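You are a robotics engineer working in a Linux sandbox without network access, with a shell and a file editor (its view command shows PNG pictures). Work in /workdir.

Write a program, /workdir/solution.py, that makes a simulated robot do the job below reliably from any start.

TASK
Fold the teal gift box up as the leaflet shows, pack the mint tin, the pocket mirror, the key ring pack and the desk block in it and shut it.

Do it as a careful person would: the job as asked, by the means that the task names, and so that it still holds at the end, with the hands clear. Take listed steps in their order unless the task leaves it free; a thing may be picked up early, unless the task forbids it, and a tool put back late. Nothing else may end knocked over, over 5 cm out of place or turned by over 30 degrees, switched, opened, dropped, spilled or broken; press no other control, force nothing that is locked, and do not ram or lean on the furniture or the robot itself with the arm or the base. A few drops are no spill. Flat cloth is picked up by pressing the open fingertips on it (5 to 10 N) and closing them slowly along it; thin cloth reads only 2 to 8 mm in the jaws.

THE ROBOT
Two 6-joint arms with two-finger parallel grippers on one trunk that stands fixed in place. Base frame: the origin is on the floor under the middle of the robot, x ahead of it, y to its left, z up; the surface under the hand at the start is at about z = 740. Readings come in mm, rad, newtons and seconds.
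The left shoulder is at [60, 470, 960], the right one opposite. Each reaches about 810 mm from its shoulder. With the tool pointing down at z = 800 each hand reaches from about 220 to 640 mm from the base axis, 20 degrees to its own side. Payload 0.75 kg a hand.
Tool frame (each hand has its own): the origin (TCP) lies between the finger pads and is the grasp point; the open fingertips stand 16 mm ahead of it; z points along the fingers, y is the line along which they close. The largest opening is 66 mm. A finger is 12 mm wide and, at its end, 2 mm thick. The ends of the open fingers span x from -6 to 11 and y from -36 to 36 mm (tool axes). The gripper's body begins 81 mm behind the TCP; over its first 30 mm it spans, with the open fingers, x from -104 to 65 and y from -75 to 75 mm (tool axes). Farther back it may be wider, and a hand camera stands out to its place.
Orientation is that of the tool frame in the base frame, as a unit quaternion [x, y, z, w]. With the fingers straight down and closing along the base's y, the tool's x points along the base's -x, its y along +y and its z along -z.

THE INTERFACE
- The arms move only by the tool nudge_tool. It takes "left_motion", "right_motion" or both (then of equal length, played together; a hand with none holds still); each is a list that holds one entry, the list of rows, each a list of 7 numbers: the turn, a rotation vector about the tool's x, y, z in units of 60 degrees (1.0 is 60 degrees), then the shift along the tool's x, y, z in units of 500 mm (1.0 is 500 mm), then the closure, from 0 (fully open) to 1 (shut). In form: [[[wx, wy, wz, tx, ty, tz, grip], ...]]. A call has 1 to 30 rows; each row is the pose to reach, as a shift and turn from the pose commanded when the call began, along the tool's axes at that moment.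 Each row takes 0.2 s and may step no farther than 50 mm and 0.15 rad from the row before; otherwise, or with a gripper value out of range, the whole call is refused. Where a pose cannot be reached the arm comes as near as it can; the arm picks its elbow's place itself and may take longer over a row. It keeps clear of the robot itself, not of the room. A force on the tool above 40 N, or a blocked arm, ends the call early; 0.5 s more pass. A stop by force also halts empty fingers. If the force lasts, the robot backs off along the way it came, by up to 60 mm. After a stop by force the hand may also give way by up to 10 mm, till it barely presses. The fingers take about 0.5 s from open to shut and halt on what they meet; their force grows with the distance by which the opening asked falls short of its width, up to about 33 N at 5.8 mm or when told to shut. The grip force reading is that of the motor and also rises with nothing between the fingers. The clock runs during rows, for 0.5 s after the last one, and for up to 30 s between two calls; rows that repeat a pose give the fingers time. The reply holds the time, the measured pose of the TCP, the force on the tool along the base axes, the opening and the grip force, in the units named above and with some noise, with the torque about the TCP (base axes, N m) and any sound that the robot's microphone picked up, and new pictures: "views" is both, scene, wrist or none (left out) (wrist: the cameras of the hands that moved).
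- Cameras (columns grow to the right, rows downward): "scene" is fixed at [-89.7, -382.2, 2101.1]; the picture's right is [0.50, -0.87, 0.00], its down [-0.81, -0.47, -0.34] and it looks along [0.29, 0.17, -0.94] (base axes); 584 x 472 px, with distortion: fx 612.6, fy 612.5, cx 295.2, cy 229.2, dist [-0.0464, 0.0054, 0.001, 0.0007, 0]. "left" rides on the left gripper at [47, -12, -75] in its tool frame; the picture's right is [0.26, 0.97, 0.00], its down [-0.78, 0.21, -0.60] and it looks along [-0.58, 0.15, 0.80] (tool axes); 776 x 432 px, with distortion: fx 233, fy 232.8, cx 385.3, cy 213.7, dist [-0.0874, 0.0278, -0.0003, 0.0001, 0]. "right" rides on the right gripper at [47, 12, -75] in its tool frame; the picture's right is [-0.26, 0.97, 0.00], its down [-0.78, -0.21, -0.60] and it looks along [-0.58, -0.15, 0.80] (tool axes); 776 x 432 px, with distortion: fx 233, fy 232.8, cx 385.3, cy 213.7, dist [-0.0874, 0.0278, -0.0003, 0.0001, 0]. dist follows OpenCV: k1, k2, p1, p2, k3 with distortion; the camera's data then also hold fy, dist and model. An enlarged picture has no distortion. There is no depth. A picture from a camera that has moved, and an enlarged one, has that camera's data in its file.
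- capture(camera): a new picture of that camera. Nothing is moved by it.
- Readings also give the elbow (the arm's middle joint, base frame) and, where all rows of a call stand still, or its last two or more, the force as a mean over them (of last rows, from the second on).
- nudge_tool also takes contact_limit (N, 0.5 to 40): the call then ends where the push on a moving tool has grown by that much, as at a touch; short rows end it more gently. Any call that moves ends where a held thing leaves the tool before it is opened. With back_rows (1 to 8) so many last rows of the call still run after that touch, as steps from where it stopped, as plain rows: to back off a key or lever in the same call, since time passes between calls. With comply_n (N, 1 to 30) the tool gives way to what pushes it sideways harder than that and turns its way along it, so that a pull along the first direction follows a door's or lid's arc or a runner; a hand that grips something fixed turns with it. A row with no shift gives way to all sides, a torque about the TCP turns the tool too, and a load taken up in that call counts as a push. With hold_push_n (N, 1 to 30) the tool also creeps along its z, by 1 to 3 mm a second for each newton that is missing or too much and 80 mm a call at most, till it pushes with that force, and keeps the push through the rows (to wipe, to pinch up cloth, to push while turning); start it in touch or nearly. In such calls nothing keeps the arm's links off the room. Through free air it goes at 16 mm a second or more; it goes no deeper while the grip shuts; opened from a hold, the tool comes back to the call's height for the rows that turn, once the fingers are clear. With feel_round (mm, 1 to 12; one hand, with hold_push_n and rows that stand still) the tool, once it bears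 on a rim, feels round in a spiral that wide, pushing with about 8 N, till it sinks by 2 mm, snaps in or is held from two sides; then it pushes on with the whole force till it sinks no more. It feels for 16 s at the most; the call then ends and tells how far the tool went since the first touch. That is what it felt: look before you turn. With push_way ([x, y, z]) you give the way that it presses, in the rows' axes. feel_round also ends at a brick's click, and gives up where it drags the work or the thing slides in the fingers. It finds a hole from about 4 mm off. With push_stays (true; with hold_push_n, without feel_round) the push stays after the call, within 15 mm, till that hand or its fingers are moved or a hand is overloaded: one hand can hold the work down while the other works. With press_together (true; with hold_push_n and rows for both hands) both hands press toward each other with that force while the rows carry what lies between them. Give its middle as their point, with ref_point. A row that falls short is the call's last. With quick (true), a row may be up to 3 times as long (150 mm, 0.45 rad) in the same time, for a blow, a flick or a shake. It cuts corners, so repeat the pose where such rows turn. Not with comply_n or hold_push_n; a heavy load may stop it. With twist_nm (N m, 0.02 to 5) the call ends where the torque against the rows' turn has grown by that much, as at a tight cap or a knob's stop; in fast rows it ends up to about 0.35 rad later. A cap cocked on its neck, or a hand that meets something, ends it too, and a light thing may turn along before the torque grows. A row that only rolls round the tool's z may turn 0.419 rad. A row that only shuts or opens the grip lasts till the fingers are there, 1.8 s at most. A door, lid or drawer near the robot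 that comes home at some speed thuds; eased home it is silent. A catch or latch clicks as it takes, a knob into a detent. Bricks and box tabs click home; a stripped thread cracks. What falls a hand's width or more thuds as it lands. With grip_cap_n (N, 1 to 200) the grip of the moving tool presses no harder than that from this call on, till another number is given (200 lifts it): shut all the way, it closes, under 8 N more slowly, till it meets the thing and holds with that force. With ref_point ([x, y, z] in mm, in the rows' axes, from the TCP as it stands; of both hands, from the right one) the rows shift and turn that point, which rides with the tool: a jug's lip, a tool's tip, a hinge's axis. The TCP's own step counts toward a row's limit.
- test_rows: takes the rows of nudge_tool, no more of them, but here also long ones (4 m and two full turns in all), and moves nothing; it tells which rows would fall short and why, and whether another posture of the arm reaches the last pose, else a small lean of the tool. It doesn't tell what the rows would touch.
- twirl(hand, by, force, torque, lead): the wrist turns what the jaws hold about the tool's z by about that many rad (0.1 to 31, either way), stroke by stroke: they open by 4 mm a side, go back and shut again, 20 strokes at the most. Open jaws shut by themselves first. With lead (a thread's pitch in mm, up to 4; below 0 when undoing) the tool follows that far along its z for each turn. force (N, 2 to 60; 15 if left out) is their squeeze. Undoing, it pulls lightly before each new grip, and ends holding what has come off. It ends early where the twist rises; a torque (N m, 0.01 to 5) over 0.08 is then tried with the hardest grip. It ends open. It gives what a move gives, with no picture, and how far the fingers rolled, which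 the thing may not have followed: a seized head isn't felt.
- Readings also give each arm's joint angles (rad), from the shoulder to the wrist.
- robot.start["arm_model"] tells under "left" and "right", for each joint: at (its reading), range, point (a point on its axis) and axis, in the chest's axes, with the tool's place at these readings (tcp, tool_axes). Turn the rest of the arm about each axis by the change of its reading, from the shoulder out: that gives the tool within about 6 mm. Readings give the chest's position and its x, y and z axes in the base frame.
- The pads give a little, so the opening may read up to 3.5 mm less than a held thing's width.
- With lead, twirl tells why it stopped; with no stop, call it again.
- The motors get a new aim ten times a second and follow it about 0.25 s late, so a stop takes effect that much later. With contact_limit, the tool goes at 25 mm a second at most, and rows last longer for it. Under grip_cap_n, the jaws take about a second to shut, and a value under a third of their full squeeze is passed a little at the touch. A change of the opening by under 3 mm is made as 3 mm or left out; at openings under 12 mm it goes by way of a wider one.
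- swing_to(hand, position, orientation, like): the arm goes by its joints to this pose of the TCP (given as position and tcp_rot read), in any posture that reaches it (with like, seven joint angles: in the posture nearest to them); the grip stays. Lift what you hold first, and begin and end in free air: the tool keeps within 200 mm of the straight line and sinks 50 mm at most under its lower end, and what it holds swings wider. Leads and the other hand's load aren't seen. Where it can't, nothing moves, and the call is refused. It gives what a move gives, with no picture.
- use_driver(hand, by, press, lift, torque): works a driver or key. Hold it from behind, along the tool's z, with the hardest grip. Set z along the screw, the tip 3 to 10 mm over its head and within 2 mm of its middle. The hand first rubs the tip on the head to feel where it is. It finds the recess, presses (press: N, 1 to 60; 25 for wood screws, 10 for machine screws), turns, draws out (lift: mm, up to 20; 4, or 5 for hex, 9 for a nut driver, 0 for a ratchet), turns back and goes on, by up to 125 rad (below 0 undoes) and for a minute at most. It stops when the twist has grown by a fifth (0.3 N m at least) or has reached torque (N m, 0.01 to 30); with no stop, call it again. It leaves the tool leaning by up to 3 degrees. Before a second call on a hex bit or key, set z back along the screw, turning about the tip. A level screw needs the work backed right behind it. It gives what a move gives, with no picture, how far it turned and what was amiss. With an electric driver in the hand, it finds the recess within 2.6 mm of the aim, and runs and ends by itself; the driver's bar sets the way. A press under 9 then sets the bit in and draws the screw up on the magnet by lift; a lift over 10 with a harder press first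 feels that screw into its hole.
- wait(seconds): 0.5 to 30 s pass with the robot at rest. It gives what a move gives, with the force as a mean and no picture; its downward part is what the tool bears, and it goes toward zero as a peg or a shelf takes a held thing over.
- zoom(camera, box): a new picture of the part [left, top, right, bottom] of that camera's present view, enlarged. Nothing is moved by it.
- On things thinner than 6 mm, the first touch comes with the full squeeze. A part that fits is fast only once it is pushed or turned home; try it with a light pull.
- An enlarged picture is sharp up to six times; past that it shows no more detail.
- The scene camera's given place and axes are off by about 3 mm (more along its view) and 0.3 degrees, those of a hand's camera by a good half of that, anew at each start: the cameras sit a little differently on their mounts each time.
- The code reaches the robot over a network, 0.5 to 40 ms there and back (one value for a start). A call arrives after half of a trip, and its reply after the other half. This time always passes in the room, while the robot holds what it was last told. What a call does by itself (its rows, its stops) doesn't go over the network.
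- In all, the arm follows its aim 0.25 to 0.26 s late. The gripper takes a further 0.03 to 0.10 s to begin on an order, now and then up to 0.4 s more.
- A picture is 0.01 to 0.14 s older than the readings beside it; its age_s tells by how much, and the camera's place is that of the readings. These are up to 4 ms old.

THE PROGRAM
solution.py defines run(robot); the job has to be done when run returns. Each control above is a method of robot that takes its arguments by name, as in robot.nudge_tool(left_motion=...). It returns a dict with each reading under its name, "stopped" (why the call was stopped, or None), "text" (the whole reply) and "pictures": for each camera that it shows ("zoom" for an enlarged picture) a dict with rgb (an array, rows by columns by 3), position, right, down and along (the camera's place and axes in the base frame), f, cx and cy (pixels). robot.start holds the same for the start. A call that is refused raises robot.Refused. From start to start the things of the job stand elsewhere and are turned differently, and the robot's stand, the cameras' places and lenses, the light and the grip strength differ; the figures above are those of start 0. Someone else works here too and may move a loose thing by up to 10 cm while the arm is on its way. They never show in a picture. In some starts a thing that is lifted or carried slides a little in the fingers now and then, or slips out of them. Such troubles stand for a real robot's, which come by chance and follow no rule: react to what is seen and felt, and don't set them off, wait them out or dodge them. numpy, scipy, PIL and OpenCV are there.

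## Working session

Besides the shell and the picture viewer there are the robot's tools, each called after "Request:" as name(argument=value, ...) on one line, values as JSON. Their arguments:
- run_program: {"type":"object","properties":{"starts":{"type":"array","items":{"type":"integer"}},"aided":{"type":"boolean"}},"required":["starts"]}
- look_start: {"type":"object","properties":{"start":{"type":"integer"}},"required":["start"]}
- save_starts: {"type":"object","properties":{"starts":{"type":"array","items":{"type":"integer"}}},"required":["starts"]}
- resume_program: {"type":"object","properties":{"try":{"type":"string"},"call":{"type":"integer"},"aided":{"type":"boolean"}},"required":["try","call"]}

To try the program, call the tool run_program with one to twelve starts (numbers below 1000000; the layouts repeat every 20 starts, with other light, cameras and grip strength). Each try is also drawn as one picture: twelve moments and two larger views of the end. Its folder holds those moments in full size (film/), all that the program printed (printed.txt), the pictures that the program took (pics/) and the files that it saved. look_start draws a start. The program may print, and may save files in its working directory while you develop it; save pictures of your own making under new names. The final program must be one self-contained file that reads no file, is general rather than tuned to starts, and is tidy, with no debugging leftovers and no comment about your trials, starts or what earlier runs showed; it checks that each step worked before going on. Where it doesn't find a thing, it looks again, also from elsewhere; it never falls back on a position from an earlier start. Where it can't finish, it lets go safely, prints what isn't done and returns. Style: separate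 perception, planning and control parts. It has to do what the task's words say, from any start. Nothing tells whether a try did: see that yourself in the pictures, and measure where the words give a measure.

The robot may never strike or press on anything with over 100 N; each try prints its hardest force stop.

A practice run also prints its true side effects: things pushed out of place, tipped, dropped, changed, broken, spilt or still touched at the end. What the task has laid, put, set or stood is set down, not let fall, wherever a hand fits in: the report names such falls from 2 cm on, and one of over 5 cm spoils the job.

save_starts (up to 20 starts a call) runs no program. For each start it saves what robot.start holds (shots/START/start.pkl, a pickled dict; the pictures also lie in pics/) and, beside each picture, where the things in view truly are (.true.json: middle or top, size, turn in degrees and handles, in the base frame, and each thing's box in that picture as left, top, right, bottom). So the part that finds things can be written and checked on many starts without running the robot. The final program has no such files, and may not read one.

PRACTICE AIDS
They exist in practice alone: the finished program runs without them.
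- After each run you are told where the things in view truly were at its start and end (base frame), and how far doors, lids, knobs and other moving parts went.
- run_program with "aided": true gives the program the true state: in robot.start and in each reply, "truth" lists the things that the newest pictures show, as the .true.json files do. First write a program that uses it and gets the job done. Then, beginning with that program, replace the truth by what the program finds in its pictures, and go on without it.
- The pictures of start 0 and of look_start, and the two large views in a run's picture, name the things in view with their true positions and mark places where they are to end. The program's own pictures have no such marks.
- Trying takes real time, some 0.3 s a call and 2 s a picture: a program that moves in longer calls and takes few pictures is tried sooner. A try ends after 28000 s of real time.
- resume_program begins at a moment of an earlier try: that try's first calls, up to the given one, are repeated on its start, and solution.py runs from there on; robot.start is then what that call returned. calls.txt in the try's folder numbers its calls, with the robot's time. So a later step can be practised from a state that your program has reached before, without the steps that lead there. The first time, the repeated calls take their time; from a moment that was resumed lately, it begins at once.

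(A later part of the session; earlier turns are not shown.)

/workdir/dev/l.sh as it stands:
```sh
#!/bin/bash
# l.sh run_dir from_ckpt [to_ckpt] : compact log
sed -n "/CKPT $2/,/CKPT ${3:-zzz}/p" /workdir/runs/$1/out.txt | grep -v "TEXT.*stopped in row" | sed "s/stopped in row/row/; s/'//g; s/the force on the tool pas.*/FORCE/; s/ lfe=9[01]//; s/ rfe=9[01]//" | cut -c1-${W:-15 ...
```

```bash
cd /workdir && W=170 dev/l.sh 064_start1 fold_far | head -40; awk '{c=substr($1,2)+0; if (c>112 && c<175) print}' runs/064_start1/trace.txt | cut -c1-130
```

```text
CKPT fold_far_side call 112 t 219 wall 594 cpu 23
t222 c115 r [332 -220 178] e[1.8 1.4 0.1] z-1.9 [98, 364] 
t233 c121 r [386 -216 174] e[3.0 2.5 -0.0] z-0.4 [156, 484] 
t260 c134 r [387 -216 174] e[2.9 2.2 0.1] z-0.3 [152, 436] rs=4 rbe=-1
t284 c145 r [391 -217 173] e[2.8 2.3 0.2] z-0.1 [122, 399] rs=30
  STOP c149 [fold_flap, pinch_and_roll, dev_move] row 4 (right hand): FORCE
t296 c156 r [390 -216 173] e[3.2 2.3 0.3] z-0.6 [124, 397] rs=30
t323 c166 r [393 -215 173] e[3.3 2.4 0.3] z-0.3 [108, 398] rs=71 rfe=-1
t351 c176 r [422 -222 173] e[3.0 2.2 0.2] z-0.6 [126, 360] rs=26
t354 c179 r [422 -223 173] e[2.9 1.3 0.3] z-1.8 [112, 422] 
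t365 c185 r [393 -217 174] e[3.3 2.5 0.3] z-0.7 [121, 410] rs=26
t392 c195 r [395 -215 174] e[3.1 2.4 0.3] z-0.7 [105, 368] rs=71 rfe=-1
t420 c205 r [395 -214 175] e[3.2 2.5 0.3] z-0.5 [126, 377] rs=29
t447 c215 r [397 -214 174] e[3.0 2.4 0.4] z-0.7 [107, 390] rs=71 rfe=-1
t475 c225 r [420 -228 171] e[2.9 2.6 0.4] z-0.5 [119, 353] rs=22 rfe=-1 rbe=-1
t479 c228 r [419 -229 171] e[2.3 1.9 0.5] z-1.8 [106, 428] 
t490 c234 r [392 -217 174] e[3.4 1.8 0.3] z-0.8 [121, 412] rs=22
t514 c245 r [394 -217 173] e[3.4 2.5 0.5] z-0.6 [118, 397] rs=37
t540 c255 r [397 -215 174] e[3.4 2.0 0.6] z-0.4 [105, 392] rs=71
FAILED the right side does not come up
end wall 1505
c113 carry/travel r e[0.5 -1.2 0.1] F[5 2 -1] w44.1 s0
c116 bring_to/carry r e[-1.5 -1.8 -1.8] F[-2 -1 2] w2.1 s21
c117 bring_to/carry r e[-1.7 -1.3 -0.4] F[-5 -3 0] w2.1 s21
c118 bring_to/carry r e[-0.5 -2.0 -0.5] F[-1 -0 -2] w34.0 s0
c119 fold_flap/travel r e[-0.9 -0.7 -0.5] F[3 4 -2] w65.9 s0
c122 pry/approach_flap r e[-0.4 -1.2 -2.0] F[0 1 2] w63.1 s0
c123 approach_flap/trim r e[0.6 -0.5 0.1] F[2 2 -3] w63.1 s0
c124 approach_flap/touch r e[-0.9 -2.2 0.6] F[-2 -1 21] w62.9 s0
c125 fold_flap/pry r e[-1.3 -2.2 0.4] F[-4 -4 24] w54.0 s8
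c126 fold_flap/pry r e[-1.0 -2.3 0.5] F[-4 -4 24] w53.4 s15
c128 fold_flap/pry r e[-0.6 -2.3 0.6] F[-5 -5 25] w52.8 s16
c130 fold_flap/pry r e[-0.8 -1.9 -5.0] F[-4 -3 18] w37.2 s0
c131 fold_flap/pry r e[-0.3 0.7 0.3] F[2 4 -1] w63.1 s0
c132 fold_flap/travel r e[0.6 0.2 1.9] F[3 4 -1] w65.9 s0
c135 pry/approach_flap r e[0.5 -1.0 0.2] F[1 0 1] w63.1 s0
c136 approach_flap/trim r e[-2.0 0.6 -0.5] F[-3 -3 2] w63.1 s0
c137 approach_flap/touch r e[-2.1 -0.2 0.7] F[-2 -1 23] w62.7 s0
c138 fold_flap/pry r e[-1.2 -0.2 0.7] F[-4 -4 26] w51.9 s9
c139 fold_flap/pry r e[-3.0 -0.0 -0.2] F[-4 -4 23] w46.9 s16
c140 fold_flap/pry r e[-3.0 0.2 -1.1] F[-8 -5 24] w46.0 s19
c142 fold_flap/pry r e[-0.2 2.1 0.9] F[3 4 -1] w62.1 s0
c143 fold_flap/travel r e[0.7 0.8 1.0] F[3 3 -1] w65.9 s0
c146 pinch_and_roll/approach_flap r e[0.2 -0.2 0.4] F[0 1 1] w56.0 s0
c147 approach_flap/trim r e[0.2 -0.3 0.2] F[1 1 2] w56.0 s0
c148 approach_flap/touch r e[-0.8 -2.3 0.8] F[-2 -0 20] w55.9 s0
c149 fold_flap/pinch_and_roll r e[0.0 0.0 0.0] F[1 1 -1] w37.8 s0
c150 guard/withdraw r e[2.8 3.1 8.0] F[1 2 -3] w65.9 s0
c151 guard/withdraw r e[-0.6 1.6 9.2] F[0 -0 -2] w65.9 s0
c154 fold_flap/travel r e[0.0 -0.6 -0.4] F[1 1 2] w65.9 s0
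c157 pinch_and_roll/approach_flap r e[-0.6 -0.0 -0.1] F[-1 1 2] w56.0 s0
c158 approach_flap/trim r e[-0.3 -0.3 -0.5] F[-0 1 2] w56.0 s0
c159 approach_flap/touch r e[-0.5 -2.6 0.5] F[-3 0 21] w55.7 s0
c160 fold_flap/pinch_and_roll r e[-4.6 -1.4 0.2] F[-6 -5 18] w2.1 s33
c161 fold_flap/pinch_and_roll r e[1.8 4.0 9.1] F[-7 -3 12] w12.7 s32
c163 fold_flap/pinch_and_roll r e[-0.7 -0.5 1.1] F[0 -0 -3] w29.6 s0
c164 fold_flap/travel r e[-0.6 0.5 1.5] F[3 4 -1] w65.7 s0
c167 fold_flap/fold_over r e[-2.5 -3.5 -1.7] F[-2 -1 1] w65.7 s0
c168 fold_over/trim r e[0.6 0.1 0.7] F[-3 -4 1] w65.7 s0
c169 fold_over/touch r e[-0.5 2.1 3.3] F[-1 0 19] w65.7 s1
c171 fold_flap/fold_over r e[-1.1 1.1 -2.5] F[-7 -2 17] w19.0 s0
c173 fold_flap/fold_over r e[0.9 -0.7 0.4] F[0 -1 -3] w65.4 s0
c174 fold_flap/travel r e[1.8 1.4 2.2] F[3 4 -1] w65.4 s0
```

```bash
cd /workdir && W=170 dev/l.sh 064_start3 lock_front | head -70
```

```text
CKPT lock_front call 380 t 750 wall 2065 cpu 51
t752 c383 r [353 -138 181] e[0.1 5.7 0.1] z0.1 [68, 312] 
t763 c389 r [385 -136 168] e[4.0 8.3 0.5] z-1.7 [146, 328] 
t790 c402 r [383 -135 168] e[4.2 9.2 0.6] z-1.5 [134, 331] llw=6
t814 c413 r [380 -132 167] e[4.2 10.9 0.3] z-0.5 [127, 354] llw=27(31!)
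t840 c423 r [375 -135 167] e[3.8 8.6 -0.2] z-0.5 [121, 337] llw=69
t875 c433 r [370 -135 167] e[4.3 7.6 0.0] z-1.1 [182, 338] llw=96
t878 c436 r [369 -137 167] e[3.5 5.9 0.2] z0.3 [42, 320] 
t890 c442 r [409 -140 179] e[5.4 7.4 -0.4] z-3.2 [192, 316] 
  STOP c445 [fold_flap, pry, approach_flap] row 4 (right hand): FORCE
t900 c452 r [409 -140 180] e[5.2 7.2 -0.3] z-3.3 [185, 308] rlw=2
t934 c466 r [414 -137 180] e[5.6 7.9 -0.3] z-2.2 [181, 299] rlw=23
  STOP c469 [fold_flap, pinch_and_roll, approach_flap] row 4 (right hand): FORCE
t945 c476 r [415 -138 180] e[5.3 7.0 -0.5] z-3.3 [170, 312] rbe=78(74!) rlw=25
  STOP c483 [fold_flap, pinch_and_roll, dev_move] row 14 (right hand): FORCE
t974 c490 r [412 -138 181] e[5.9 6.0 0.0] z0.7 [154, 344] rbe=78(74!) rlw=80
t1002 c500 r [415 -137 180] e[5.7 7.0 -0.3] z0.5 [191, 329] rbe=78(74!) rlw=94
t1006 c503 r [416 -139 181] e[5.9 5.7 -0.1] z-0.1 [72, 411] rbe=78(74!)
t1040 c518 r [421 -132 181] e[10.0 6.8 0.6] z-1.8 [70, 453] lf=25 rbe=78(74!)
  STOP c523 [fold_flap, pinch_and_roll, dev_move] row 11 (right hand): FORCE
t1058 c530 r [416 -117 181] e[0.1 7.0 0.4] z0.9 [86, 385] 
t1070 c536 r [414 -142 180] e[10.3 6.5 0.1] z-2.6 [54, 436] lf=54(51!) rbe=77(73!)
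  STOP c539 [fold_flap, pinch_and_roll, approach_flap] row 4 (right hand): FORCE
t1079 c546 r [414 -142 180] e[9.8 6.2 0.4] z-2.8 [53, 430] lf=54 rbe=78(73!)
  STOP c549 [fold_flap, pinch_and_roll, approach_flap] row 4 (right hand): FORCE
t1089 c556 r [414 -140 180] e[10.8 6.3 0.1] z-2.7 [52, 434] lf=53 rbe=78(73!)
  STOP c559 [fold_flap, pinch_and_roll, approach_flap] row 4 (right hand): FORCE
t1098 c566 r [414 -139 181] e[11.3 6.1 0.2] z-2.6 [50, 437] lf=54 rbe=78(73!)
  STOP c569 [fold_flap, pinch_and_roll, approach_flap] row 4 (right hand): FORCE
t1108 c576 r [416 -137 181] e[10.6 6.1 0.6] z-2.8 [51, 433] lf=53 rbe=78(73!)
  STOP c579 [fold_flap, pinch_and_roll, approach_flap] row 4 (right hand): FORCE
t1117 c586 r [415 -135 181] e[10.6 6.6 0.4] z-2.7 [53, 440] lf=53
  STOP c589 [fold_flap, pinch_and_roll, approach_flap] row 4 (right hand): FORCE
t1127 c596 r [415 -133 181] e[10.5 6.5 0.1] z-2.7 [53, 438] lf=53 rbe=77(73!)
  STOP c599 [fold_flap, pinch_and_roll, approach_flap] row 4 (right hand): FORCE
t1136 c606 r [418 -131 181] e[11.2 6.9 0.1] z-2.7 [53, 437] lf=53
  STOP c609 [fold_flap, pinch_and_roll, approach_flap] row 4 (right hand): FORCE
t1145 c616 r [418 -130 181] e[10.9 6.4 0.2] z-2.5 [53, 429] lf=53
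  STOP c619 [fold_flap, pinch_and_roll, approach_flap] row 4 (right hand): FORCE
t1158 c626 r [410 -131 181] e[2.9 5.1 0.9] z-0.0 [54, 435] 
t1170 c632 r [412 -143 180] e[7.9 3.9 -0.3] z-1.1 [52, 435] lf=57(51!)
  STOP c635 [fold_flap, pinch_and_roll, approach_flap] row 4 (right hand): FORCE
t1179 c642 r [411 -142 180] e[7.4 4.0 -0.2] z-1.5 [45, 441] lf=57(51!)
  STOP c645 [fold_flap, pinch_and_roll, approach_flap] row 4 (right hand): FORCE
t1189 c652 r [411 -141 180] e[7.4 3.8 -0.1] z-1.4 [47, 431] lf=57(51!)
FAILED the lid flap does not come up
end wall 3294
```

```bash
cd /workdir && for s in 3 4 6 7 10 13 17; do echo "== $s"; W=110 dev/l.sh 064_start$s fold_ears lock_front | grep -v CKPT | sed 's/ e\[[^]]*\]//' ; done | cut -c1-120
```

```text
== 3
t522 c272 r [369 -218 178] z0.0 [65, 418] 
t535 c278 r [338 -237 180] z1.1 [119, 319] 
t570 c294 r [335 -244 179] z1.6 [97, 296] wt=2(-0!) iw=17(20!)
t594 c305 r [334 -252 180] z1.5 [99, 289] wt=3(-0!) iw=34(36!)
t621 c315 r [333 -257 180] z1.0 [96, 322] wt=14 iw=55
t626 c318 r [334 -256 180] z-0.2 [72, 415] 
t636 c324 r [329 -206 180] z-2.6 [66, 420] fw=-2 wt=27(13!) iw=44 rs=87 ls=91(89!)
t643 c329 l [330 -205 180] z1.0 [135, 452] fw=-6(0!) wt=46(13!) iw=29(55!) rs=86 ls=92(89!)
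t665 c338 l [331 -205 180] z1.6 [131, 291] fw=48 wt=39(13!) iw=26(55!) rs=86 ls=87(84!)
t672 c342 r [328 -208 181] z-0.2 [62, 344] wt=39(13!) iw=26(55!)
t683 c348 r [354 -139 180] z-2.3 [58, 338] fw=47 wt=14 iw=54 rs=86 ls=87
t690 c353 l [356 -136 180] z1.4 [152, 314] fw=47 wt=16(13!) iw=53 rs=86 ls=87
t722 c365 r [354 -139 181] z0.1 [53, 293] 
  TEXT 370 [heard: click, click]
t746 c379 l [357 -137 181] z-0.9 [143, 221] fw=91 wt=85(90!) iw=95(89!) rs=89 ls=92(89!)
== 4
t612 c291 r [370 -220 177] z-0.7 [100, 434] 
t624 c297 r [335 -236 180] z-0.7 [117, 355] 
t659 c311 r [332 -246 179] z-0.4 [82, 362] wt=1 iw=22
t686 c321 r [336 -250 179] z0.8 [102, 398] wt=15(-0!) iw=56(72!)
t691 c324 r [337 -250 180] z-0.3 [75, 455] wt=15(-0!) iw=56(72!)
t702 c330 r [329 -207 180] z-1.7 [51, 309] fw=-4(0!) wt=18(-0!) iw=59 rs=86 ls=90
t709 c335 l [330 -207 180] z0.8 [197, 313] fw=-3(0!) wt=16(-0!) iw=58(72!) rs=87 ls=90
t731 c344 l [330 -206 180] z-0.0 [133, 264] fw=44(47!) wt=17(0!) iw=60(72!) rs=86 ls=87
t738 c348 r [330 -205 180] z-1.9 [76, 311] wt=17(0!) iw=60(72!)
t749 c354 r [355 -141 180] z-1.6 [52, 326] fw=44 wt=7(0!) iw=68(72!) rs=86 ls=87
t756 c359 l [356 -140 180] z0.8 [162, 288] fw=44 wt=13(0!) iw=62(72!) rs=87 ls=87
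t790 c373 r [355 -143 180] z-0.4 [43, 298] 
  TEXT 378 [heard: click, click]
t814 c388 l [358 -144 181] z-0.7 [148, 264] fw=90 wt=86(90!) iw=95(90!) rs=89 ls=92
== 6
t624 c313 r [374 -230 180] z-0.9 [69, 435] 
t636 c319 r [340 -235 180] z-1.7 [126, 244] 
t670 c333 r [336 -246 180] z-1.8 [85, 202] wt=2 iw=20(23!)
t695 c344 r [335 -252 180] z-1.4 [98, 182] wt=4(0!) iw=36(40!)
t722 c354 r [334 -261 180] z-0.3 [102, 259] wt=22(17!) iw=45(50!)
t728 c357 r [334 -260 180] z-0.8 [108, 410] wt=23(17!) iw=44(50!)
t738 c363 r [330 -207 180] z-0.0 [62, 368] fw=-1 wt=29(17!) iw=39 rs=89 ls=90
t745 c368 l [330 -208 180] z-0.1 [139, 400] fw=-6(0!) wt=25(17!) iw=51 rs=89 ls=90
t767 c377 l [331 -208 180] z-0.4 [129, 280] fw=48 wt=23(17!) iw=46(50!) rs=88 ls=86
t774 c381 r [331 -206 181] z-1.8 [70, 343] wt=24(17!) iw=46(50!)
t784 c387 r [353 -142 180] z-0.0 [62, 373] fw=47 wt=15 iw=52 rs=88 ls=87
t791 c392 l [353 -142 180] z0.5 [122, 369] fw=47 wt=18 iw=50 rs=88 ls=86
t825 c406 r [355 -144 181] z-0.9 [36, 322] 
  TEXT 411 [heard: click, click]
t849 c421 l [353 -145 182] z-1.0 [165, 229] fw=90 wt=86 iw=95 rs=89 ls=90
== 7
t469 c237 r [373 -230 179] z0.0 [74, 421] 
t480 c243 r [339 -237 180] z-1.6 [137, 351] 
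t506 c256 r [338 -242 180] z-1.6 [126, 344] wt=-1 iw=4
t530 c267 r [336 -253 180] z-1.6 [95, 331] wt=1 iw=23 lbe=66(71!)
t556 c277 r [335 -260 179] z-1.7 [115, 348] wt=13(10!) iw=55(58!) lbe=66(71!)
t562 c280 r [335 -261 179] z-0.5 [81, 426] wt=14(10!) lbe=66(71!)
t571 c286 r [328 -203 180] z-0.5 [56, 397] fw=-2(1!) wt=17(10!) iw=54 rs=89 ls=86
t578 c291 l [328 -205 180] z0.5 [118, 357] fw=-1 wt=16(10!) iw=53(58!) rs=89 ls=86
t600 c300 l [330 -204 180] z0.8 [130, 268] fw=47 wt=14(10!) iw=54(58!) rs=84 ls=84
t607 c304 r [330 -205 179] z-0.2 [76, 334] 
t617 c310 r [352 -139 180] z-0.7 [57, 323] fw=47 wt=12(10!) iw=55(58!) rs=84 ls=82
t624 c315 l [354 -139 180] z2.0 [194, 273] fw=47 wt=9 iw=70(58!) rs=84 ls=82
t657 c327 r [355 -143 180] z0.1 [46, 230] 
  TEXT 332 [heard: click, click]
t681 c341 l [354 -142 180] z0.4 [132, 213] fw=90 wt=84 iw=95 rs=89 ls=90
== 10
t498 c250 r [375 -218 177] z-1.2 [75, 466] 
t510 c256 r [335 -237 180] z-1.9 [132, 443] 
t546 c272 r [331 -248 180] z-2.2 [91, 451] iw=21
t570 c283 r [331 -254 180] z-1.8 [104, 457] iw=38
t599 c293 r [331 -257 180] z-0.8 [74, 461] wt=1(12!) iw=40(56!)
t612 c299 r [336 -241 180] z-1.9 [107, 448] wt=9(12!) iw=60(56!)
t617 c302 r [336 -241 180] z-0.8 [79, 540] 
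t627 c308 r [329 -205 180] z-0.6 [64, 547] wt=9(12!) iw=60 rs=88 ls=84
t634 c313 l [329 -204 180] z-1.3 [139, 511] fw=-2 wt=10 iw=61(56!) rs=88 ls=84
t656 c322 l [330 -202 180] z0.7 [126, 400] fw=50 wt=11 iw=56 rs=84 ls=82
t662 c326 r [330 -203 180] z-1.0 [70, 331] 
t674 c332 r [354 -142 180] z-0.8 [62, 449] fw=51(48!) wt=9(12!) iw=55 rs=85 ls=81
t680 c337 l [356 -140 180] z3.0 [221, 405] fw=50 wt=15(12!) iw=52(56!) rs=84 ls=81
t713 c349 r [357 -146 180] z-1.2 [41, 319] 
  TEXT 353 [heard: click, click]
t754 c367 l [359 -142 180] z0.2 [164, 355] fw=90 wt=81(93!) iw=96(86!) rs=90 ls=91
== 13
t531 c270 r [373 -211 179] z-0.9 [71, 288] 
t542 c276 r [336 -237 180] z-3.0 [124, 389] 
t570 c289 r [334 -243 180] z-3.0 [130, 395] wt=-5(0!) iw=6(1!)
t594 c300 r [333 -256 180] z-2.3 [96, 377] iw=20(22!)
t621 c311 r [332 -264 181] z-0.5 [64, 275] iw=21(37!)
t634 c317 r [334 -241 181] z-1.2 [109, 396] wt=2 iw=32(37!) lbe=77(72!)
t660 c327 r [332 -250 180] z-1.5 [113, 393] wt=6(14!) iw=61(53!)
t666 c330 r [332 -249 180] z-0.1 [80, 332] wt=2(14!)
t677 c336 r [325 -207 180] z0.9 [63, 439] fw=8(0!) wt=1(14!) iw=55 rs=86 ls=80
t684 c341 l [325 -206 180] z-1.2 [155, 420] fw=8(0!) wt=6(14!) iw=50(53!) rs=78(85!) ls=80
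t706 c350 l [326 -207 181] z0.4 [118, 463] fw=49 wt=8(14!) iw=54 rs=82 ls=79 lfe=76(81!)
t712 c354 r [326 -204 180] z-0.5 [67, 301] wt=9(14!) lfe=76(81!)
t723 c360 r [350 -142 180] z0.7 [65, 379] fw=44(48!) wt=11(14!) iw=57(53!) rs=82 ls=77 lfe=76
t730 c365 l [351 -144 180] z2.0 [193, 358] fw=49 wt=9(14!) iw=53 rs=83 ls=77(79!) lfe=75(80!)
t763 c378 r [350 -164 183] z-3.2 [31, 283] fw=85(73!) wt=60(25!) iw=120(75!) rs=88(82!)
  STOP c384 [lock_front, double_front, press_tabs] row 6 (left hand): FORCE
t784 c393 l [352 -177 184] z1.9 [239, 305] fw=55(52!) wt=15(30!) iw=66(54!) rs=88 ls=86(85!) 
t791 c397 r [353 -178 184] z-0.8 [95, 284] wt=16(30!) iw=66(54!)(85!) lbe=77(72!)
t801 c403 r [353 -143 180] z0.7 [56, 352] fw=40(51!) wt=15(30!) iw=80(54!) rs=88 ls=86(85!)(8
t807 c408 l [354 -146 180] z1.7 [202, 360] fw=51 wt=8(30!) iw=73(54!) rs=88 ls=86(85!)(85!) l
  STOP c412 [lock_front, double_front, trim] row 1 (right hand): FORCE
t827 c421 l [354 -168 182] z0.8 [100, 323] fw=50 wt=12(30!) iw=71(54!) rs=87 ls=85(84!)(84!) 
t835 c425 r [354 -167 182] z-0.2 [63, 283] wt=12(30!) iw=73(54!)(84!)(84!) lbe=78(72!)
t845 c431 r [353 -141 180] z0.8 [56, 358] fw=40(51!) wt=14(30!) iw=80(54!) rs=86 ls=83(84!)(8
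t852 c436 l [355 -142 181] z2.1 [173, 355] fw=50 wt=8(30!) iw=73(54!) rs=87 ls=83(84!)(83!) l
t883 c448 r [350 -144 181] z-0.1 [29, 285] lbe=78(72!)
  TEXT 453 [heard: click, click]
t908 c462 l [356 -147 181] z3.1 [181, 326] fw=85(89!) wt=78(88!) iw=96(91!) rs=89 ls=88 lbe=7
== 17
t477 c244 r [368 -242 181] z0.0 [60, 455] lfe=85(81!)
t489 c250 r [337 -238 180] z-2.2 [109, 456] lfe=85(81!)
t524 c264 r [331 -252 180] z-3.2 [76, 460] wt=2 iw=21
t550 c274 r [339 -258 180] z-1.8 [126, 466] wt=7(-0!) iw=65(72!) lfe=85(80!)
t557 c277 r [339 -259 180] z0.2 [43, 442] wt=7(-0!) iw=65(72!) lfe=85(80!)
t567 c283 r [332 -206 180] z4.1 [63, 469] fw=-2(0!) wt=8(-0!) iw=67 rs=78(88!) ls=86 lfe=85(80
t574 c288 l [327 -209 180] z-0.1 [187, 522] fw=-3(0!) wt=8(-0!) iw=66(72!) rs=78(88!) ls=86 
t596 c297 l [326 -205 180] z0.1 [128, 385] fw=49 wt=9(0!) iw=63(72!) rs=78(87!) ls=84
t603 c301 r [326 -207 181] z-0.3 [44, 408] wt=9(0!) iw=62(72!) rs=78(87!)
t614 c307 r [359 -140 180] z3.5 [68, 419] fw=48 wt=13(0!) iw=57(72!) rs=76(87!) ls=83
t620 c312 l [355 -140 180] z1.5 [185, 408] fw=49 wt=12(0!) iw=61(72!) rs=86 ls=83
t655 c326 r [353 -145 181] z-0.4 [35, 333] 
  TEXT 331 [heard: click, click]
t680 c341 l [356 -144 181] z-0.0 [146, 334] fw=90 wt=85(88!) iw=96(91!) rs=89 ls=90
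```

```bash
cd /workdir && awk '{c=substr($1,2)+0; if (c>442 && c<545) print}' runs/064_start3/trace.txt | grep -v "travel\|withdraw" | cut -c1-110; for s in 0 1 3 4 6 7 10 13 17; do echo -n "$s touch: "; grep "approach_flap/touch" runs/064_start$s/trace.txt | sed 's/.*e\[[^ ]* [^ ]* \([^]]*\)\] F\[[^ ]* [^ ]* \([^]]*\)\].*/\1|\2/' | tr '\n' ' '; echo; done
```

```text
c443 pry/approach_flap r e[-0.4 -1.4 -1.5] F[1 -0 3] w54.9 s0
c444 approach_flap/trim r e[1.7 1.1 2.1] F[2 0 -3] w54.9 s0
c445 approach_flap/touch r e[0.0 0.0 0.0] F[-2 1 4] w54.6 s0
c453 pry/approach_flap r e[-2.0 -1.2 -1.2] F[-0 2 1] w55.5 s0
c454 approach_flap/trim r e[2.1 -0.0 1.9] F[-2 -0 -2] w55.5 s0
c455 approach_flap/touch r e[1.0 -1.3 3.7] F[-6 -1 40] w54.6 s0
c456 fold_flap/pry r e[0.3 -0.9 0.8] F[-4 -2 22] w46.5 s8
c457 fold_flap/pry r e[0.7 -0.9 0.6] F[-5 -3 24] w45.9 s14
c459 fold_flap/pry r e[-2.6 -0.6 -0.2] F[-7 -2 23] w39.3 s19
c461 fold_flap/pry r e[-2.9 -0.2 -1.3] F[-11 -1 22] w38.1 s18
c463 fold_flap/pry r e[2.2 0.7 1.6] F[3 1 -1] w54.9 s0
c467 pinch_and_roll/approach_flap r e[-0.5 -1.0 -0.7] F[1 0 2] w51.0 s0
c468 approach_flap/trim r e[-0.4 -0.2 -0.2] F[-4 -1 1] w51.0 s0
c469 approach_flap/touch r e[0.0 0.0 0.0] F[-2 1 5] w50.7 s0
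c477 pinch_and_roll/approach_flap r e[-1.3 -1.6 -0.5] F[0 0 1] w51.9 s0
c478 approach_flap/trim r e[0.5 0.5 -0.4] F[-2 -0 1] w51.9 s0
c479 approach_flap/touch r e[1.8 0.5 3.9] F[-6 -2 36] w51.3 s0
c480 fold_flap/pinch_and_roll r e[-4.8 2.2 1.2] F[-11 -2 23] w33.6 s31
c481 fold_flap/pinch_and_roll r e[8.9 3.0 9.7] F[3 1 17] w1.8 s33
c483 fold_flap/pinch_and_roll r e[0.0 0.0 0.0] F[-3 -1 1] w1.8 s32
c491 fold_flap/fold_over r e[-4.0 -1.4 -2.3] F[-1 0 2] w66.0 s0
c492 fold_over/trim r e[0.4 0.3 -0.5] F[-3 -1 0] w66.0 s0
c493 fold_over/touch r e[1.3 0.0 3.9] F[-6 -2 32] w64.8 s0
c495 fold_flap/fold_over r e[-3.8 0.5 0.3] F[-12 -1 23] w16.2 s0
c497 fold_flap/fold_over r e[1.4 0.8 1.9] F[-0 -0 -2] w66.0 s0
c504 pry/approach_flap r e[1.4 -0.7 1.7] F[0 0 6] w54.9 s0
c505 approach_flap/trim r e[1.4 -0.8 1.7] F[-1 0 10] w54.9 s0
c506 approach_flap/touch r e[1.7 -1.2 7.0] F[-5 -2 39] w54.9 s0
c507 fold_flap/pry r e[1.1 -0.9 0.6] F[5 -4 24] w45.3 s8
c508 fold_flap/pry r e[1.0 -0.2 0.4] F[5 -2 22] w45.0 s15
c510 fold_flap/pry r e[0.8 -2.8 -0.5] F[-1 -3 19] w39.3 s18
c512 fold_flap/pry r e[0.3 -2.8 -1.6] F[-3 -4 19] w38.7 s17
c515 fold_flap/pry r e[2.4 -0.4 6.6] F[-1 1 -2] w54.6 s0
c519 pinch_and_roll/approach_flap r e[2.3 0.4 4.0] F[-1 1 0] w50.7 s0
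c520 approach_flap/trim r e[2.3 -0.2 1.7] F[1 -1 2] w50.7 s0
c521 approach_flap/touch r e[2.5 -0.4 7.2] F[-5 -3 31] w50.4 s0
c522 fold_flap/pinch_and_roll r e[2.1 -14.0 5.0] F[2 -9 24] w27.0 s32
c523 fold_flap/pinch_and_roll r e[0.0 0.0 0.0] F[1 2 2] w1.8 s32
c531 bring_to/carry r e[-2.3 4.2 3.3] F[-3 -2 4] w2.1 s20
c532 bring_to/carry r e[-0.2 3.3 3.6] F[7 6 -0] w2.1 s20
c533 bring_to/carry r e[-1.1 0.4 0.5] F[-2 0 -3] w34.2 s0
c537 pinch_and_roll/approach_flap r e[-0.6 1.0 1.7] F[-2 -2 12] w37.8 s0
c538 approach_flap/trim r e[-0.6 0.6 1.7] F[-7 0 12] w38.1 s0
c539 approach_flap/touch r e[0.0 0.0 0.0] F[-1 -1 6] w38.1 s1
0 touch: 1.3|19 1.4|22 0.9|22 0.9|22 0.6|19 0.7|21 0.4|19 0.5|17 0.6|20 0.7|16 0.6|21 0.3|21 0.6|18 0.3|21 0.6|20 0.3|19 0.4|22 0.6|19 0.2|18 0.3|20 
1 touch: 0.8|21 0.9|20 0.9|20 0.6|21 0.7|23 0.8|20 0.5|21 0.6|21 0.7|22 0.7|22 0.6|22 
3 touch: 0.7|21 1.0|21 0.6|20 0.6|16 -0.8|18 -1.1|17 -0.5|18 -0.7|20 -1.6|18 -1.2|18 -1.2|16 4.6|28 5.1|32 4.9|26 0.0|4 3.7|40 0.0|5 3.9|36 7.0|39 7.2|31 0.0|6 0.0|7 0.0|7 0.0|6 0.0|6 0.0|7 0.0|7 0.0|8 0.0|8 0.0|7 0.0|6 7.1|39 
4 touch: 2.2|20 1.9|17 1.7|21 0.4|18 0.2|20 0.2|21 0.7|18 0.7|19 2.9|25 3.1|23 3.1|21 1.8|34 1.8|32 2.2|25 1.9|36 3.4|25 3.2|30 3.2|26 
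6 touch: 1.2|20 1.2|20 1.4|18 1.4|25 1.2|21 1.1|23 1.5|19 1.8|20 1.7|22 1.7|20 2.5|25 2.3|23 2.4|24 2.6|21 2.1|34 1.9|24 3.2|21 2.9|23 3.2|29 
7 touch: -1.5|18 -1.5|17 -1.7|18 -0.8|20 -0.8|20 -0.9|17 -0.8|16 -0.8|18 -0.9|18 -1.8|16 -1.8|18 -1.6|18 -1.9|19 -1.1|18 -0.8|16 -0.9|14 -1.2|17 -1.6|14 -1.3|18 -1.3|11 
10 touch: 1.2|20 1.0|20 1.0|19 1.1|19 0.6|18 0.8|22 0.9|18 0.9|20 0.7|19 -0.4|20 -0.6|19 -0.4|18 -0.6|18 -0.6|18 -0.4|15 -0.9|17 -0.8|16 -0.8|16 
13 touch: 0.6|18 0.6|22 0.7|19 1.0|16 1.0|23 1.0|20 1.0|19 1.4|16 1.3|20 1.2|19 1.4|20 -2.5|15 -2.6|14 -2.7|13 -2.9|13 -2.4|12 -2.6|10 -2.4|11 -2.3|11 -2.4|9 -3.9|10 -3.7|14 -3.5|9 
17 touch: -0.8|17 -0.4|16 -0.7|20 0.7|19 0.5|20 0.5|20 1.3|20 0.9|20 -1.3|15 -1.8|16 -1.3|16 -0.9|20 -0.9|20 -0.7|15 -1.3|14 -1.4|15 
```

```bash
cd /workdir; grep -n "raise_front" -A12 runs/060_start0/out.txt | head -5; W=120 dev/l.sh 060_start0 fold_ears raise_front | head; awk '{c=substr($1,2)+0; if (c>268 && c<320) print}' runs/060_start0/trace.txt | grep "pry\|pinch" | cut -c1-100 | head -24
```

```text
51:CKPT raise_front call 331 t 684 wall 1757 cpu 36
52-t686 c334 r [331 -203 181] e[8.7 5.6 1.1] z-0.8 [72, 423] 
53-t698 c340 r [353 -142 180] e[7.2 5.5 1.1] z-0.6 [62, 447] fw=51 wt=13 iw=51 rs=84 ls=84
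54-t704 c344 l [355 -140 181] e[8.5 7.0 1.3] z1.3 [205, 511] fw=50 wt=14 iw=52 rs=85 ls=84
55-   c349 front fw=91 wt=19 iw=68 ls=83 rs=85 lfe=92 rfe=91 [347 -146 741] l e[-1 -1 3] F-3 w58.0 r e[-1 -1 2] F27 w0.0
CKPT fold_ears call 245 t 499 wall 1275 cpu 29
t503 c248 r [377 -210 180] e[9.2 7.7 1.0] z-0.5 [66, 459] lfe=85(80!)
t515 c254 r [338 -236 180] e[9.0 6.2 0.8] z-1.4 [135, 413] 
t550 c269 r [336 -246 180] e[9.2 5.9 1.0] z-1.1 [89, 408] wt=-1 iw=22
t574 c279 r [335 -250 181] e[9.0 6.1 1.0] z-1.3 [106, 414] wt=-1 iw=20
t597 c289 r [335 -258 182] e[9.1 6.7 1.1] z-1.5 [102, 428] iw=39
t625 c298 r [335 -260 181] e[9.6 10.1 1.2] z-0.6 [73, 341] wt=-0(14!) iw=40(54!)
t637 c304 r [337 -244 180] e[9.4 6.0 1.0] z-1.1 [95, 385] wt=10(14!) iw=58(54!)
t641 c307 r [337 -244 181] e[9.9 6.3 1.1] z-0.5 [107, 434] iw=58(54!)
t652 c313 r [329 -206 180] e[8.4 5.2 1.0] z-0.7 [64, 446] wt=11(14!) iw=58 rs=84 ls=88
c272 pry/dev_move r e[-1.2 -2.4 0.6] F[2 3 36] w55.2 s9
c273 pry/dev_move r e[-2.4 -0.7 -1.1] F[4 6 21] w43.2 s9
c274 pry/dev_move r e[-3.1 -0.9 -4.3] F[1 4 11] w39.4 s0
c276 pry/dev_move r e[-0.2 -1.7 -2.1] F[-2 -4 1] w64.4 s0
c282 pry/dev_move r e[-0.5 -2.6 1.0] F[2 4 34] w54.2 s9
c283 pry/dev_move r e[-1.8 -1.1 -1.2] F[2 5 20] w44.2 s10
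c284 pry/dev_move r e[-2.3 -1.3 -3.2] F[2 2 13] w42.2 s3
c286 pry/dev_move r e[-1.6 -0.5 -0.2] F[-3 -4 1] w64.0 s0
c292 pinch_and_roll/dev_move r e[-0.4 2.4 0.5] F[4 7 21] w6.4 s18
c293 pinch_and_roll/dev_move r e[-0.3 1.9 2.0] F[0 2 5] w1.8 s33
c295 pinch_and_roll/dev_move r e[1.3 0.4 -0.1] F[3 4 -2] w30.4 s0
```

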